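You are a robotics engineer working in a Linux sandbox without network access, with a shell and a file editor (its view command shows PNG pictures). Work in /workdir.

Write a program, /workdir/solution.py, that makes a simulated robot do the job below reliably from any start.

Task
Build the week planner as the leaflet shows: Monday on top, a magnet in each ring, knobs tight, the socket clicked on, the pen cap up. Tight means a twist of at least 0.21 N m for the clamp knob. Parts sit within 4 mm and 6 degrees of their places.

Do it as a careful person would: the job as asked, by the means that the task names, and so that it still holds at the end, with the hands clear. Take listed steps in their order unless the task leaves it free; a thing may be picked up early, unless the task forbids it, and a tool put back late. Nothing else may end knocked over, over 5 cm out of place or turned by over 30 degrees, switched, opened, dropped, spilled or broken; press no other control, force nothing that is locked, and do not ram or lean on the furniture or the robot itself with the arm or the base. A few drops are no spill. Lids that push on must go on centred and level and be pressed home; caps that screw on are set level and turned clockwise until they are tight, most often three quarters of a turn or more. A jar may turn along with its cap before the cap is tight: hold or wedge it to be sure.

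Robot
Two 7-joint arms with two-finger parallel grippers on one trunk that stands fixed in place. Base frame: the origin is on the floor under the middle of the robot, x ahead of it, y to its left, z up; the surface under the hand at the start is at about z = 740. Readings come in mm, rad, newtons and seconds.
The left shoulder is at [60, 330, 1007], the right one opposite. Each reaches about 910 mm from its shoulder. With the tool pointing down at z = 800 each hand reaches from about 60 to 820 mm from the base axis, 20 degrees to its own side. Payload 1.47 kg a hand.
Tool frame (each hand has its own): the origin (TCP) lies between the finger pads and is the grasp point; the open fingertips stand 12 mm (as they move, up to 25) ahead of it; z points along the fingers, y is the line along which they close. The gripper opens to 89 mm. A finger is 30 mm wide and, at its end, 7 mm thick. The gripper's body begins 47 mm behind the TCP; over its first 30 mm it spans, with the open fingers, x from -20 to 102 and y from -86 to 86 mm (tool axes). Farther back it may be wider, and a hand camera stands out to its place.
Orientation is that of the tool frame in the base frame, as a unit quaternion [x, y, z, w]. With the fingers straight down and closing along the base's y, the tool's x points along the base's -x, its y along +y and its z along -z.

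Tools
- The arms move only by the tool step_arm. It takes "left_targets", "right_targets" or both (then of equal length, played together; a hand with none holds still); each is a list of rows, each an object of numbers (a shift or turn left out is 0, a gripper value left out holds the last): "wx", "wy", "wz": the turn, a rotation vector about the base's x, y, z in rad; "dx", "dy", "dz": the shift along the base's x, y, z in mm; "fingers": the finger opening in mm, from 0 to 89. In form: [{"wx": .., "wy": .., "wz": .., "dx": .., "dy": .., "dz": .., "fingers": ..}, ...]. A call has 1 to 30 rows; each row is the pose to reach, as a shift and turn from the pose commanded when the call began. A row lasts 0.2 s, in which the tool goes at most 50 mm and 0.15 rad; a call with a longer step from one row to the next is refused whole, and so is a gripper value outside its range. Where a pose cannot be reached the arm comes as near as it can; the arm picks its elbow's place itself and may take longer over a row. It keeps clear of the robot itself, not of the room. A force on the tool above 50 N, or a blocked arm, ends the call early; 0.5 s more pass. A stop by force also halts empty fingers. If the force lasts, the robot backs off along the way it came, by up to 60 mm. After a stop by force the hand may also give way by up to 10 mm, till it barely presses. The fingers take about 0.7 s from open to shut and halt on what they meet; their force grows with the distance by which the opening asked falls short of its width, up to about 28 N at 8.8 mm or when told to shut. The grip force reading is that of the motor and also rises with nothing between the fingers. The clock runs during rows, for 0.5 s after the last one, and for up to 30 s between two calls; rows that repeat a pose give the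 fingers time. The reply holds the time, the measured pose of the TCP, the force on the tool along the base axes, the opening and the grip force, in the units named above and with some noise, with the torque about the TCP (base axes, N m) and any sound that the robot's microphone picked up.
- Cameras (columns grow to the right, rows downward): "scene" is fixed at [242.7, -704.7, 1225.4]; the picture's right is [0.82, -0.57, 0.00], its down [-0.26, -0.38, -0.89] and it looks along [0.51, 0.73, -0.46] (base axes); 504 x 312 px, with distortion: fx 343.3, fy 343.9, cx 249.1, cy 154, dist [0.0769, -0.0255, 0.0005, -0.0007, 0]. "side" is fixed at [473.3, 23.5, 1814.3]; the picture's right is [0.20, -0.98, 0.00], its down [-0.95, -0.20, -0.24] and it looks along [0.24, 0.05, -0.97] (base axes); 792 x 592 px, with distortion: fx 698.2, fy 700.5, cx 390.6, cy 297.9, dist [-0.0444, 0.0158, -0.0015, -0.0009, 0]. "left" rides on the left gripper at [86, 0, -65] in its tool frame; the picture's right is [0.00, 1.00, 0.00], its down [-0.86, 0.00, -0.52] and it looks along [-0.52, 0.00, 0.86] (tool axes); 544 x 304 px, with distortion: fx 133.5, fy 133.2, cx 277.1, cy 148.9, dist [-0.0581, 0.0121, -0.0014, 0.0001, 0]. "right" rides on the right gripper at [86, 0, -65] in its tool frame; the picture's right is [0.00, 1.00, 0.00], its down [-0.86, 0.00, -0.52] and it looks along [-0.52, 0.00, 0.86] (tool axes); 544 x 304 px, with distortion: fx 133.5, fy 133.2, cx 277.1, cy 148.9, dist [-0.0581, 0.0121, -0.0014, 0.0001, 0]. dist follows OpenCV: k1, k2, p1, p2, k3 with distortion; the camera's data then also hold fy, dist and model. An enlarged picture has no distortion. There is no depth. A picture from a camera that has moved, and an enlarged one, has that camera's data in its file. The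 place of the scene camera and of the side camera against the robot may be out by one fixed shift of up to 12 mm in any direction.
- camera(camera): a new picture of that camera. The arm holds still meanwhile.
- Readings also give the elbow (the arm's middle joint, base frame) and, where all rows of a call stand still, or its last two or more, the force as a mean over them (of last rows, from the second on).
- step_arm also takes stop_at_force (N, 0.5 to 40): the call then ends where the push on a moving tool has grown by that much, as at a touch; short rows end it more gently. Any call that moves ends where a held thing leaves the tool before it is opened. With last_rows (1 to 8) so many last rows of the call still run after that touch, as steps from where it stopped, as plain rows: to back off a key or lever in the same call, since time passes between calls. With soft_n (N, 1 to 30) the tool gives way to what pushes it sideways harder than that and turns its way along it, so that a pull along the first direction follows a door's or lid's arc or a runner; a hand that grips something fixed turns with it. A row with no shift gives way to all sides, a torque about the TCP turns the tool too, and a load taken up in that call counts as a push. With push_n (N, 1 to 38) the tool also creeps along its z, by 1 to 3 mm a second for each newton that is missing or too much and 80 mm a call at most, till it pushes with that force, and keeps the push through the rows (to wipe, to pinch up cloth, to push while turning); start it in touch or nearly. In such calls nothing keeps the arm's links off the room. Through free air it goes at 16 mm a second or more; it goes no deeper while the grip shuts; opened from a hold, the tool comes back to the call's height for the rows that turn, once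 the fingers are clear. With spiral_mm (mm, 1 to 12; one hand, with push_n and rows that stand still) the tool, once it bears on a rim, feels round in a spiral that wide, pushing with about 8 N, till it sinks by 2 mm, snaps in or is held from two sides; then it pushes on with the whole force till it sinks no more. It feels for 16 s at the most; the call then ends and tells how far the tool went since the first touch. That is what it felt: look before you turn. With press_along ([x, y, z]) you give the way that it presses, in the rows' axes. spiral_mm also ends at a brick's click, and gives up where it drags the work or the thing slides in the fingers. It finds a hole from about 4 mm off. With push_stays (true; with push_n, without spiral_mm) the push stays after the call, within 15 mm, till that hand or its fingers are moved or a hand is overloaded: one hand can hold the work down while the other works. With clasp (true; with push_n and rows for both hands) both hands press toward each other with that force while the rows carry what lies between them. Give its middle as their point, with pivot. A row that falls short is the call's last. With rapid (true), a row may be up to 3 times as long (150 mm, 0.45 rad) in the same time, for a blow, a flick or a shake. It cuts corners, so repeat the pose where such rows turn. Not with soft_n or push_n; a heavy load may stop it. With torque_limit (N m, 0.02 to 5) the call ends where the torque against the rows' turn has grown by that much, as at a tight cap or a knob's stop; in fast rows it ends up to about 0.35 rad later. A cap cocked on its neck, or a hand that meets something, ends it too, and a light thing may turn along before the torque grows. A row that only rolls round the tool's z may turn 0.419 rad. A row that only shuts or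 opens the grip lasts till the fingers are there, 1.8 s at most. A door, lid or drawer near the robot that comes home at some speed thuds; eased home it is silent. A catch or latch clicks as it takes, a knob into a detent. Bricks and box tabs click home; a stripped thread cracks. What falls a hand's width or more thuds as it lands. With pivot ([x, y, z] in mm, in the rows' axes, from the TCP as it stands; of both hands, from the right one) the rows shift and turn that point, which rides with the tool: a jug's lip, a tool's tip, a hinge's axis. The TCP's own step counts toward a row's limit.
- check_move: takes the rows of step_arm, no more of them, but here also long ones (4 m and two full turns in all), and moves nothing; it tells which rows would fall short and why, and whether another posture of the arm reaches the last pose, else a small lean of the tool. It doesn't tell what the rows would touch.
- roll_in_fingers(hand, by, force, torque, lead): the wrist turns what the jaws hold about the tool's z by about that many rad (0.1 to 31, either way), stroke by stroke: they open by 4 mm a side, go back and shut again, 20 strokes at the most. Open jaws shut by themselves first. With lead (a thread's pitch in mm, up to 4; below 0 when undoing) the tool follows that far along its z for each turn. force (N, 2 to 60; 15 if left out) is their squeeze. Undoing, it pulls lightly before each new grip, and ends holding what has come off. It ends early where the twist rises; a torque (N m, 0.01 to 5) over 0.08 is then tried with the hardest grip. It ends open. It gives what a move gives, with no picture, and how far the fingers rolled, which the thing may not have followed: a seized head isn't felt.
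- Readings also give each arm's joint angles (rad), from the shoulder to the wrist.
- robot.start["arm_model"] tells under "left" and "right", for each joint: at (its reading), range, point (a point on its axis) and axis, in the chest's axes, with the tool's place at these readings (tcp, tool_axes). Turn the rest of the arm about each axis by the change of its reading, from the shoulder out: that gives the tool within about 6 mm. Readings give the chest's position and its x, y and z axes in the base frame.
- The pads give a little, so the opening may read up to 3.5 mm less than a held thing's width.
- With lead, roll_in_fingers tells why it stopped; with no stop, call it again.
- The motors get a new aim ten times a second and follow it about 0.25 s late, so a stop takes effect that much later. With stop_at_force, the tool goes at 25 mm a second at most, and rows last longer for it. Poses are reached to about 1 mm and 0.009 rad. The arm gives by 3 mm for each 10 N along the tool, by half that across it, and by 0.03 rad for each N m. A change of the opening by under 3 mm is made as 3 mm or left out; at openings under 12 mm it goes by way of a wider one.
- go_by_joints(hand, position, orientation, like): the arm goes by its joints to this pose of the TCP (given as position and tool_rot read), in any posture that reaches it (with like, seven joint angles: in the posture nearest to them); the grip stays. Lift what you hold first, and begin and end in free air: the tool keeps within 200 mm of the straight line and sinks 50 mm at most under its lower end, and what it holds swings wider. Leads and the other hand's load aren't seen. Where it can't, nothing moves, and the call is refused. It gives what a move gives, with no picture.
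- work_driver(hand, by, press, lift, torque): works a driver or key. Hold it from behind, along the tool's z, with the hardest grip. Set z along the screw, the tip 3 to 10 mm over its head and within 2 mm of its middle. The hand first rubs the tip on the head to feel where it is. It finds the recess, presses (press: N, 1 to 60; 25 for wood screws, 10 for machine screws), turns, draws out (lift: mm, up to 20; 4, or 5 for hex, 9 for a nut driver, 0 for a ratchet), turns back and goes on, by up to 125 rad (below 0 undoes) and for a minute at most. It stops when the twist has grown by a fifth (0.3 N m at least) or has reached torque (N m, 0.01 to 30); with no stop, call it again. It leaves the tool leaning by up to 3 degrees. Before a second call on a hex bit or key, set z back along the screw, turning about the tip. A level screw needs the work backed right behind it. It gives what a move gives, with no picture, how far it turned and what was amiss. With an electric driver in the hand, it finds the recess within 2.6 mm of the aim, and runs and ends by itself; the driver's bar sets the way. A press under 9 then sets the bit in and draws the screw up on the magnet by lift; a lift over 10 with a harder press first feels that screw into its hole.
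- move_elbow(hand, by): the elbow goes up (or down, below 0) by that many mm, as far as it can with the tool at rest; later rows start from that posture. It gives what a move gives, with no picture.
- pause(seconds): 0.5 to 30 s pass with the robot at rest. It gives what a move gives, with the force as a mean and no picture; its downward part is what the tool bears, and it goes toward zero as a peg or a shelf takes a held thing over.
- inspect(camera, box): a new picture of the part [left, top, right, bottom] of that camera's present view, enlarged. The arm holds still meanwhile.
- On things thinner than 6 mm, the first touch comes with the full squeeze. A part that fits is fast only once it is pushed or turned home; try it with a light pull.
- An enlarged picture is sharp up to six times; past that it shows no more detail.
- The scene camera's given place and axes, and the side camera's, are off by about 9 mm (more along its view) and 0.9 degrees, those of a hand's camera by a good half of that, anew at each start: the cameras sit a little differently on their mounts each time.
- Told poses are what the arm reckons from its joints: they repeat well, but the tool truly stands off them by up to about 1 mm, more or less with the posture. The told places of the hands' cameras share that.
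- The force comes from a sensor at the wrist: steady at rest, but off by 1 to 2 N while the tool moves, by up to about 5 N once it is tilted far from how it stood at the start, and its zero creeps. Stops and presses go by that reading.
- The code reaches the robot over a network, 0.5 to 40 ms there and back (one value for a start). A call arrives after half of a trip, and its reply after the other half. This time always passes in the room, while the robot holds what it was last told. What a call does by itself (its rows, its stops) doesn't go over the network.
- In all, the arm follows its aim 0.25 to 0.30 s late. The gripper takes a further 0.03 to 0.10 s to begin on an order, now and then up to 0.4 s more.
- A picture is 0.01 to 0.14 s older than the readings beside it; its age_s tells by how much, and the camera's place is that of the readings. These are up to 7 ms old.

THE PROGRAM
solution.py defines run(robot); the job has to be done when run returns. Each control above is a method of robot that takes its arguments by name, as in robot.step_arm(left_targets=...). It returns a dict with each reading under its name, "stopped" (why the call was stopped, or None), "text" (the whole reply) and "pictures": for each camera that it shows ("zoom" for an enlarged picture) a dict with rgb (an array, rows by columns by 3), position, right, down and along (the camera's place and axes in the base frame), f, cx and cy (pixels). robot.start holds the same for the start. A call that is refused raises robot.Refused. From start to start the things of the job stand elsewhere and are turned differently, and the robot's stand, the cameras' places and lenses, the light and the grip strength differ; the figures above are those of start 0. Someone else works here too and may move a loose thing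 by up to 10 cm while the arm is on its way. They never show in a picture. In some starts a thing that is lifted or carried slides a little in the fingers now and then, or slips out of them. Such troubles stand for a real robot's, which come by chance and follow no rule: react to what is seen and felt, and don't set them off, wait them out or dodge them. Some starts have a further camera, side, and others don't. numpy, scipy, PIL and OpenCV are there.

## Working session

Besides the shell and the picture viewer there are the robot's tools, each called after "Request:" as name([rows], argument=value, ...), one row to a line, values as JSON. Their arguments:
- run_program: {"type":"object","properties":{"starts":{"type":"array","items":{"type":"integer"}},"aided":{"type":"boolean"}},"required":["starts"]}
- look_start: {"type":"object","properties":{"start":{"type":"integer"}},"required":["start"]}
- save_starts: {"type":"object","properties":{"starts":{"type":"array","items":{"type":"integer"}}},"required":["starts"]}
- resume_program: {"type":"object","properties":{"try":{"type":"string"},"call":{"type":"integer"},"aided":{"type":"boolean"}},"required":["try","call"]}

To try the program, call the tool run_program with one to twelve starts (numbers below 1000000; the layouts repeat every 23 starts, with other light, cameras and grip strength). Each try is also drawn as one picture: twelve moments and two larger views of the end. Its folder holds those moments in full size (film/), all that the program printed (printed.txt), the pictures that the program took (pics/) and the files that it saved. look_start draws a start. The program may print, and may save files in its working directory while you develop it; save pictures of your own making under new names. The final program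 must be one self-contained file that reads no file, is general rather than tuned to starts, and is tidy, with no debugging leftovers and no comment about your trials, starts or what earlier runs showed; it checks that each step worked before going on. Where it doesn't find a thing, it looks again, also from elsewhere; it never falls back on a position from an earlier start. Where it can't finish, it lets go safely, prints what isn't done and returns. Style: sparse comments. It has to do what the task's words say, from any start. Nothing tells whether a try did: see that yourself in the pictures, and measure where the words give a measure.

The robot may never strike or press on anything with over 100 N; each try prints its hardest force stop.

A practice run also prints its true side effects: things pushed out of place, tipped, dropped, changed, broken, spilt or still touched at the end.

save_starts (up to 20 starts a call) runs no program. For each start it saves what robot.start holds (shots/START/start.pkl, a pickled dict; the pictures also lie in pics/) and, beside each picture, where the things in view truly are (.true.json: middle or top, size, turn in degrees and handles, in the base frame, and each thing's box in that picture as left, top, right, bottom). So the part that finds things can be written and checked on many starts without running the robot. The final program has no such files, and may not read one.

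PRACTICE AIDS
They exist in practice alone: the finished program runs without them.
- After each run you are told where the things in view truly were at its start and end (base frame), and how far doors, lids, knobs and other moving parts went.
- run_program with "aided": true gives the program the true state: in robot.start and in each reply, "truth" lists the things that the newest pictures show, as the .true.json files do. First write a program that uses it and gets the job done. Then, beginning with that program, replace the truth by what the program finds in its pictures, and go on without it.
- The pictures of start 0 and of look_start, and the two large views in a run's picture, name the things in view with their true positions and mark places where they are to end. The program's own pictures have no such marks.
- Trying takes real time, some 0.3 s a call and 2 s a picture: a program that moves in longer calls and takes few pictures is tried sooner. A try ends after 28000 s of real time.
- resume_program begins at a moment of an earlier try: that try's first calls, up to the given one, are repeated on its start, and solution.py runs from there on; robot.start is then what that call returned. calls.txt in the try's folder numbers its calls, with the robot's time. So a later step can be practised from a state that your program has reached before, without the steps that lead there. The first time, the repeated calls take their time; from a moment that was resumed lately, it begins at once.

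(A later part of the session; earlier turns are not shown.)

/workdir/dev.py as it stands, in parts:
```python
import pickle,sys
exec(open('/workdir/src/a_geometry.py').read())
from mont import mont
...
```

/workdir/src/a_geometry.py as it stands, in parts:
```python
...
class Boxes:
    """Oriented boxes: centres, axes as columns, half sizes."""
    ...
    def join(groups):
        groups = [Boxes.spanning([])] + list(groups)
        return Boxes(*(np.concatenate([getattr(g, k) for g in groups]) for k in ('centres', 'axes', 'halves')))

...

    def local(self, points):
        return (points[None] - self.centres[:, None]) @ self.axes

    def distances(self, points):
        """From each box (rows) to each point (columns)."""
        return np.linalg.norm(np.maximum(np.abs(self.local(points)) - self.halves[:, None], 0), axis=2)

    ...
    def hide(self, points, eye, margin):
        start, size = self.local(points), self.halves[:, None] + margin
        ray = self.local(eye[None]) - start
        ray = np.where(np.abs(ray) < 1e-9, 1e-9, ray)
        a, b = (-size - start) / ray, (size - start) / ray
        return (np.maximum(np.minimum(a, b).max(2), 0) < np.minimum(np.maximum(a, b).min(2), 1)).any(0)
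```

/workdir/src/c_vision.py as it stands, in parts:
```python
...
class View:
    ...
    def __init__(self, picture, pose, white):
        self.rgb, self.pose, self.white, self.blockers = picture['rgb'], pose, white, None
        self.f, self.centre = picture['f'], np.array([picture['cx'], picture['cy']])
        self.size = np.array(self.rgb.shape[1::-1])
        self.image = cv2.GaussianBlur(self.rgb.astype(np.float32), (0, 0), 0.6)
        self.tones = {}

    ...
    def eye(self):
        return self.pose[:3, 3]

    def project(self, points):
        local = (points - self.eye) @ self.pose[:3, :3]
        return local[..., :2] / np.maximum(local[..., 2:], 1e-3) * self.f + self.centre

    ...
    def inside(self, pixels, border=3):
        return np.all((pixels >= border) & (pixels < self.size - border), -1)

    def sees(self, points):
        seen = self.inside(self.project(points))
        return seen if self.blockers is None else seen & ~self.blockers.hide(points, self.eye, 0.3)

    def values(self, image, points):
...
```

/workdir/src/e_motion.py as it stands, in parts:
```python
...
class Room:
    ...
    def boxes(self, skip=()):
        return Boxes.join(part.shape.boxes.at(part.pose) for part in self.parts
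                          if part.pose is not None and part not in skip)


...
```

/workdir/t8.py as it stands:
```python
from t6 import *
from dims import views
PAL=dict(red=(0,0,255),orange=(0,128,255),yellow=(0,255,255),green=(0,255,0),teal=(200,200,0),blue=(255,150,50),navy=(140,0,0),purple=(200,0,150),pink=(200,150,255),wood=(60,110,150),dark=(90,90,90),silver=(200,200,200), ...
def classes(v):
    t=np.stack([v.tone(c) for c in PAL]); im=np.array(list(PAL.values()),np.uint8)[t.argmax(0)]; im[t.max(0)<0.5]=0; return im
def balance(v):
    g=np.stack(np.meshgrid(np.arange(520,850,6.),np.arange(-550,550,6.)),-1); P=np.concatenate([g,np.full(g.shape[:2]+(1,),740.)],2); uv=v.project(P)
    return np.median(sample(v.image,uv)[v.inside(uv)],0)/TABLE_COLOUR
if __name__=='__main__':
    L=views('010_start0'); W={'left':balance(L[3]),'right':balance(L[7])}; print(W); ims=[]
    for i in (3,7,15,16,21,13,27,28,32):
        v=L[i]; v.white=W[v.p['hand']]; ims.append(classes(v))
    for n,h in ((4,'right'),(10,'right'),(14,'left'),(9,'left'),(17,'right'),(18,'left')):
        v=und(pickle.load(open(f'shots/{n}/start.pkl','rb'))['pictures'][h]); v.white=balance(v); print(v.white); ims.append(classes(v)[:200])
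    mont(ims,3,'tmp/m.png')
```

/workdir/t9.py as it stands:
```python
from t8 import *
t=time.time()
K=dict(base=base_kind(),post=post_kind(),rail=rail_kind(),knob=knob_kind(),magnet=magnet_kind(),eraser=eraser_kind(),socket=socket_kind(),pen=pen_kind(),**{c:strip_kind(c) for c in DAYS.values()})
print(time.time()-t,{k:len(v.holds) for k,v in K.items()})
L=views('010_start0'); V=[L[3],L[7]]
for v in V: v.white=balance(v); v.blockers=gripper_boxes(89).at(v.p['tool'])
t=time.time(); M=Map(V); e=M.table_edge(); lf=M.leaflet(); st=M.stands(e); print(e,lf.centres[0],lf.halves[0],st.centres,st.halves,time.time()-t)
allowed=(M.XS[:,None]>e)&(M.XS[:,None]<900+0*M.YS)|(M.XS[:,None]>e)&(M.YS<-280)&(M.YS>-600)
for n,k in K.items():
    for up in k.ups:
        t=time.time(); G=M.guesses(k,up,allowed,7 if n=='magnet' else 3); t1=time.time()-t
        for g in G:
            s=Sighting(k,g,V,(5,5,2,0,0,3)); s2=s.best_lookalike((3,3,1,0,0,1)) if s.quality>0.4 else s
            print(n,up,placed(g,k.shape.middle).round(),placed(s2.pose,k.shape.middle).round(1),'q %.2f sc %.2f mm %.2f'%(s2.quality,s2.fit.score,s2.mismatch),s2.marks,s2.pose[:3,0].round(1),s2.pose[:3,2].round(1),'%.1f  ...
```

```bash
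cd /workdir && python3 - <<'EOF'
p='/workdir/src/c_vision.py'; s=open(p).read()
s=s.replace("pose, white, None\n","pose, white, Boxes.join([])\n")
s=s.replace('''        seen = self.inside(self.project(points))
        return seen if self.blockers is None else seen & ~self.blockers.hide(points, self.eye, 0.3)
''','''        return self.inside(self.project(points)) & ~self.blockers.hide(points, self.eye, 0.3)

    def block(self, boxes):
        self.blockers = boxes.only(boxes.distances(self.eye[None])[:, 0] > 25)
        return self
''')
open(p,'w').write(s)
p='/workdir/src/a_geometry.py'; s=open(p).read()
s=s.replace('''    def local(self, points):''','''    def only(self, chosen):
        return Boxes(self.centres[chosen], self.axes[chosen], self.halves[chosen])

    def local(self, points):''')
open(p,'w').write(s)
EOF
sed -i "s/v.blockers=gripper_boxes(89).at(v.p\['tool'\])/v.block(gripper_boxes(89).at(v.p['tool']))/" t9.py; python3 t9.py
```

```text
0.47743701934814453 {'base': 26, 'post': 357, 'rail': 302, 'knob': 144, 'magnet': 90, 'eraser': 340, 'socket': 96, 'pen': 238, 'orange': 452, 'pink': 452, 'blue': 452, 'green': 452, 'yellow': 452}
482.0 [1079.   79.  780.] [153. 140.  40.] [[ 678.31  335.86  748.5 ]
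 [ 740.   -709.    748.5 ]
 [ 987.    122.    748.5 ]
 [ 533.    309.    748.5 ]
 [ 587.     56.    748.5 ]
 [ 530.     39.    748.5 ]
 [ 585.    118.    748.5 ]
 [ 547.    204.    748.5 ]
 [ 534.    420.    748.5 ]
 [ 969.    -82.    748.5 ]
 [ 556.    -28.    748.5 ]] [[ 82.74  99.28   8.5 ]
 [ 14.   107.     8.5 ]
 [ 33.    28.     8.5 ]
 [ 54.    14.     8.5 ]
 [ 21.    14.     8.5 ]
 [ 20.    15.     8.5 ]
 [ 19.    14.     8.5 ]
 [ 15.    16.     8.5 ]
 [ 15.    13.     8.5 ]
 [ 17.    12.     8.5 ]
 [ 13.    13.     8.5 ]] 0.19150185585021973
base [0. 0. 1.] [700.  76. 761.] [700.   78.1 761.4] q 0.56 sc 0.56 mm 0.30 0 [ 0.1 -1.  -0. ] [ 0. -0.  1.] 0.4 0.5
base [0. 0. 1.] [680. 210. 761.] [680.  210.6 761.2] q 0.26 sc 0.26 mm 0.30 0 [ 0.2 -1.  -0. ] [ 0. -0.  1.] 0.4 0.5
base [0. 0. 1.] [718. -58. 761.] [720.2 -57.5 761. ] q 0.19 sc 0.22 mm 0.30 0 [ 0.1 -1.  -0. ] [ 0. -0.  1.] 0.4 0.6
post [0. 1. 0.] [ 654. -220.  751.] [ 660.7 -220.1  752.5] q 0.38 sc 0.38 mm 1.00 2 [0.1 1.  0. ] [ 1.  -0.1  0. ] 0.5 0.6
post [0. 1. 0.] [ 726. -130.  751.] [ 730.8 -129.   751.6] q 0.38 sc 0.38 mm 0.96 2 [-0.2  1.  -0. ] [ 1.   0.2 -0. ] 0.5 0.6
post [0. 1. 0.] [ 594. -710.  751.] [ 594.1 -707.2  750.5] q 0.14 sc 0.14 mm 0.00 1 [ 0.  1. -0.] [ 1. -0. -0.] 0.5 0.6
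rail [0. 0. 1.] [ 660. -276.  750.] [ 657.5 -275.9  749.3] q 0.44 sc 0.44 mm 0.34 3 [ 1.  -0.1  0. ] [-0.1 -1.  -0. ] 0.2 0.4
rail [0. 0. 1.] [ 526. -268.  750.] [ 528.  -267.5  750.2] q 0.18 sc 0.24 mm 0.67 3 [ 1.  -0.1  0. ] [-0. -0.  1.] 0.2 0.5
rail [0. 0. 1.] [ 786. -288.  750.] [ 786.5 -282.5  750.6] q 0.17 sc 0.28 mm 0.67 3 [ 1.  -0.1  0. ] [-0.  0.  1.] 0.2 0.5
knob [0. 0. 1.] [ 636. -380.  746.] [ 635.9 -381.   746.7] q 0.55 sc 0.55 mm 0.30 0 [ 1.  0. -0.] [0. 0. 1.] 0.0 0.1
knob [0. 0. 1.] [ 568. -368.  746.] [ 567.3 -367.4  747. ] q 0.57 sc 0.57 mm 0.30 0 [ 1.  0. -0.] [ 0. -0.  1.] 0.0 0.1
knob [0. 0. 1.] [ 580. -706.  746.] [ 582.1 -708.9  746.6] q 0.34 sc 0.34 mm 0.30 0 [ 1. -0.  0.] [-0. -0.  1.] 0.0 0.1
knob [1. 0. 0.] [490. 702. 755.] [485.4 699.5 754.8] q 0.21 sc 0.21 mm 0.30 0 [ 0. -0.  1.] [ 1. -0. -0.] 0.1 0.1
knob [1. 0. 0.] [490. 100. 755.] [486.5 100.  755.3] q 0.27 sc 0.27 mm 0.30 0 [0. 0. 1.] [ 1.  0. -0.] 0.1 0.1
knob [1. 0. 0.] [490. 664. 755.] [486.1 661.9 754.9] q 0.21 sc 0.21 mm 0.30 0 [ 0. -0.  1.] [ 1. -0. -0.] 0.1 0.1
magnet [0. 0. 1.] [554. 210. 751.] [550.2 205.3 752.6] q 0.59 sc 0.59 mm 0.30 0 [ 1.  0. -0.] [0. 0. 1.] 0.0 0.1
magnet [0. 0. 1.] [564. -42. 751.] [563.8 -44.4 751.5] q 0.11 sc 0.18 mm 0.30 0 [ 1. -0. -0.] [ 0. -0.  1.] 0.0 0.1
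magnet [0. 0. 1.] [588. 130. 751.] [586.1 122.9 752.1] q 0.58 sc 0.58 mm 0.30 0 [1. 0. 0.] [-0.  0.  1.] 0.0 0.1
magnet [0. 0. 1.] [592.  74. 751.] [588.6  66.4 748.8] q 0.48 sc 0.48 mm 0.30 0 [ 1.  0. -0.] [ 0. -0.  1.] 0.0 0.2
magnet [0. 0. 1.] [538.  62. 751.] [538.2  60.8 751.1] q 0.12 sc 0.20 mm 0.30 0 [ 1. -0.  0.] [-0. -0.  1.] 0.0 0.2
magnet [0. 0. 1.] [556. -28. 751.] [558.2 -27.7 750.5] q 0.55 sc 0.55 mm 0.30 0 [ 1. -0.  0.] [-0. -0.  1.] 0.0 0.2
magnet [0. 0. 1.] [562.  -8. 751.] [563.   -9.  751.4] q 0.11 sc 0.21 mm 0.30 0 [ 1. -0. -0.] [0. 0. 1.] 0.0 0.2
magnet [0.99 0.   0.16] [562. -38. 753.] [559.8 -26.4 752. ] q 0.41 sc 0.41 mm 0.30 0 [-0.  -0.2  1. ] [0.2 1.  0.2] 0.0 0.1
magnet [0.99 0.   0.16] [554. 208. 753.] [549.8 208.7 753. ] q 0.30 sc 0.30 mm 0.30 0 [-0.1 -0.1  1. ] [0.9 0.5 0.2] 0.0 0.1
magnet [0.99 0.   0.16] [588. 130. 753.] [584.1 126.  753.6] q 0.37 sc 0.37 mm 0.30 0 [-0.1 -0.1  1. ] [0.5 0.9 0.2] 0.0 0.1
magnet [0.99 0.   0.16] [590.  70. 753.] [587.9  69.9 751.6] q 0.34 sc 0.34 mm 0.30 0 [-0.1  0.1  1. ] [ 0.3 -0.9  0.2] 0.0 0.1
magnet [0.99 0.   0.16] [536.  56. 753.] [530.9  58.7 754.1] q 0.25 sc 0.28 mm 0.30 0 [0.  0.2 1. ] [-0.  -1.   0.2] 0.0 0.2
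magnet [0.99 0.   0.16] [590.  84. 753.] [591.5  79.5 752.7] q 0.18 sc 0.27 mm 0.30 0 [-0.1 -0.1  1. ] [0.3 0.9 0.2] 0.0 0.2
magnet [0.99 0.   0.16] [564. 216. 753.] [557.7 215.2 752.5] q 0.18 sc 0.26 mm 0.30 0 [-0.1 -0.1  1. ] [0.6 0.8 0.2] 0.0 0.2
eraser [0. 0. 1.] [ 910. -340.  753.] [ 911.9 -339.2  754.8] q 0.41 sc 0.41 mm 0.00 3 [ 0.9 -0.5  0. ] [-0. -0.  1.] 0.1 0.2
eraser [0. 0. 1.] [744. 318. 753.] [746.  316.8 752.1] q 0.28 sc 0.28 mm 0.05 3 [ 0. -1. -0.] [-0. -0.  1.] 0.1 0.3
eraser [0. 0. 1.] [ 518. -704.  753.] [ 529.1 -707.5  752.8] q 0.31 sc 0.31 mm 0.00 2 [ 1.  0. -0.] [ 0. -0.  1.] 0.1 0.3
eraser [0. 1. 0.] [740. 318. 757.] [734.3 317.6 756.7] q 0.22 sc 0.22 mm 0.88 2 [-0. -1.  0.] [-1.  0. -0.] 0.2 0.2
eraser [0. 1. 0.] [ 590. -218.  757.] [ 589.  -215.5  757.6] q 0.37 sc 0.37 mm 0.40 3 [ 1.  -0.1  0. ] [-0.1 -1.  -0. ] 0.2 0.2
eraser [0. 1. 0.] [ 698. -226.  757.] [ 699.5 -224.4  757.6] q 0.33 sc 0.33 mm 0.40 3 [ 1.  -0.1 -0. ] [-0.1 -1.  -0. ] 0.2 0.2
socket [0. 0. 1.] [ 780. -338.  764.] [ 782.9 -338.1  764.9] q 0.62 sc 0.62 mm 0.30 0 [ 1. -0.  0.] [ 0. -0. -1.] 0.0 0.1
socket [0. 0. 1.] [ 766. -334.  764.] [ 782.6 -338.   764.7] q 0.61 sc 0.61 mm 0.30 0 [ 1. -0.  0.] [ 0. -0. -1.] 0.0 0.1
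socket [1. 0. 0.] [ 784. -340.  753.] [ 794.9 -338.   751.9] q 0.29 sc 0.30 mm 0.30 0 [-0. -0.  1.] [1. 0. 0.] 0.0 0.1
socket [1. 0. 0.] [ 764. -330.  753.] [ 766.  -330.1  752.4] q 0.14 sc 0.21 mm 0.30 0 [ 0. -0.  1.] [ 0.9 -0.3 -0. ] 0.0 0.1
socket [1. 0. 0.] [ 806. -346.  753.] [ 800.  -342.8  752.3] q 0.23 sc 0.25 mm 0.30 0 [ 0. -0.  1.] [ 0.9 -0.3 -0. ] 0.0 0.1
pen [1. 0. 0.] [824. 320. 748.] [828.1 321.4 748.7] q 0.55 sc 0.55 mm 0.00 2 [-0.  0.  1.] [ 0. -1.  0.] 0.1 0.1
pen [1. 0. 0.] [828. 386. 748.] [829.7 383.7 747.4] q 0.15 sc 0.24 mm 1.00 1 [0. 0. 1.] [ 0.1  1.  -0. ] 0.1 0.1
orange [0. 0. 1.] [716. 356. 755.] [719.  354.  754.6] q 0.55 sc 0.55 mm 0.30 0 [ 0. -1. -0.] [-0. -0.  1.] 0.1 0.2
orange [0. 0. 1.] [716. 244. 755.] [719.  244.2 754.8] q 0.19 sc 0.28 mm 0.30 0 [-0. -1.  0.] [-0.  0.  1.] 0.1 0.2
orange [0. 0. 1.] [718. 466. 755.] [718.9 465.4 754.6] q 0.34 sc 0.34 mm 0.30 0 [ 0. -1. -0.] [-0. -0.  1.] 0.1 0.2
orange [0. 1. 0.] [724. 354. 743.] [736.  350.8 743.5] q 0.18 sc 0.31 mm 0.41 3 [ 0.  1. -0.] [ 1. -0.  0.] 0.1 0.1
orange [0. 1. 0.] [716. 448. 743.] [713.7 447.3 742.7] q 0.13 sc 0.20 mm 0.25 3 [ 0. -1. -0.] [-1. -0.  0.] 0.1 0.1
orange [0. 1. 0.] [730. 256. 743.] [736.2 256.  743.2] q 0.07 sc 0.18 mm 0.12 4 [-0. -1. -0.] [-1.  0. -0.] 0.1 0.2
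pink [0. 0. 1.] [540. 364. 755.] [538.3 369.  755.4] q 0.56 sc 0.56 mm 0.12 1 [ 0.  1. -0.] [-0. -0. -1.] 0.1 0.2
pink [0. 0. 1.] [542. 264. 755.] [535.3 263.1 754.5] q 0.20 sc 0.32 mm 0.01 2 [-0. -1.  0.] [0. 0. 1.] 0.1 0.2
pink [0. 1. 0.] [528. 332. 743.] [517.  332.4 743.7] q 0.13 sc 0.29 mm 0.00 3 [0. 1. 0.] [ 1. -0. -0.] 0.1 0.1
blue [0. 0. 1.] [758. 368. 755.] [759.  367.  759.5] q 0.55 sc 0.55 mm 0.31 3 [-0.1  1.  -0. ] [-0.  0.  1.] 0.1 0.2
blue [0. 0. 1.] [746. 478. 755.] [748.7 478.  754.9] q 0.17 sc 0.24 mm 0.50 2 [ 0.1 -1.  -0. ] [-0. -0.  1.] 0.1 0.2
blue [0. 0. 1.] [772. 266. 755.] [771.9 265.7 756.7] q 0.16 sc 0.26 mm 0.50 4 [ 0.1 -1.  -0. ] [-0. -0.  1.] 0.1 0.2
blue [0. 1. 0.] [772. 366. 743.] [781.3 366.4 743.7] q 0.14 sc 0.23 mm 0.01 3 [ 0.1 -1.   0. ] [-1.  -0.1 -0. ] 0.1 0.1
blue [0. 1. 0.] [752. 446. 743.] [750.9 445.5 742.8] q 0.08 sc 0.16 mm 0.06 3 [ 0.1 -1.  -0. ] [-1.  -0.1  0. ] 0.1 0.1
blue [0. 1. 0.] [770. 260. 743.] [767.1 260.5 742.9] q 0.06 sc 0.10 mm 0.32 4 [ 0.  1. -0.] [ 1. -0. -0.] 0.1 0.2
green [0. 0. 1.] [610. 350. 755.] [610.4 347.8 759.5] q 0.62 sc 0.62 mm 0.30 0 [ 0.3 -1.   0. ] [0. 0. 1.] 0.1 0.2
green [0. 0. 1.] [582. 452. 755.] [580.6 451.1 756.9] q 0.36 sc 0.36 mm 0.30 0 [ 0.3 -1.   0. ] [-0.  0.  1.] 0.1 0.2
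green [0. 0. 1.] [638. 248. 755.] [638.7 248.1 759.1] q 0.21 sc 0.30 mm 0.30 0 [ 0.3 -1.  -0. ] [ 0. -0.  1.] 0.1 0.2
green [0. 1. 0.] [606. 362. 743.] [615.7 363.9 745.1] q 0.19 sc 0.26 mm 1.00 3 [ 0.3 -1.   0. ] [-1.  -0.3  0. ] 0.1 0.1
yellow [0. 0. 1.] [666. 372. 755.] [667.3 372.6 755.1] q 0.75 sc 0.75 mm 0.30 0 [-0. -1.  0.] [-0.  0.  1.] 0.1 0.2
yellow [0. 0. 1.] [668. 482. 755.] [667.7 481.5 754.6] q 0.42 sc 0.42 mm 0.30 0 [-0. -1. -0.] [-0. -0.  1.] 0.1 0.2
yellow [0. 0. 1.] [668. 262. 755.] [667.  262.4 754.7] q 0.31 sc 0.41 mm 0.30 0 [-0. -1. -0.] [-0. -0.  1.] 0.1 0.3
yellow [0. 1. 0.] [672. 370. 743.] [678.9 369.8 743.1] q 0.30 sc 0.43 mm 0.72 3 [ 0.  1. -0.] [ 1. -0.  0.] 0.1 0.1
yellow [0. 1. 0.] [662. 458. 743.] [679.1 457.9 743.1] q 0.19 sc 0.31 mm 0.52 3 [-0. -1. -0.] [-1.  0. -0.] 0.1 0.1
```

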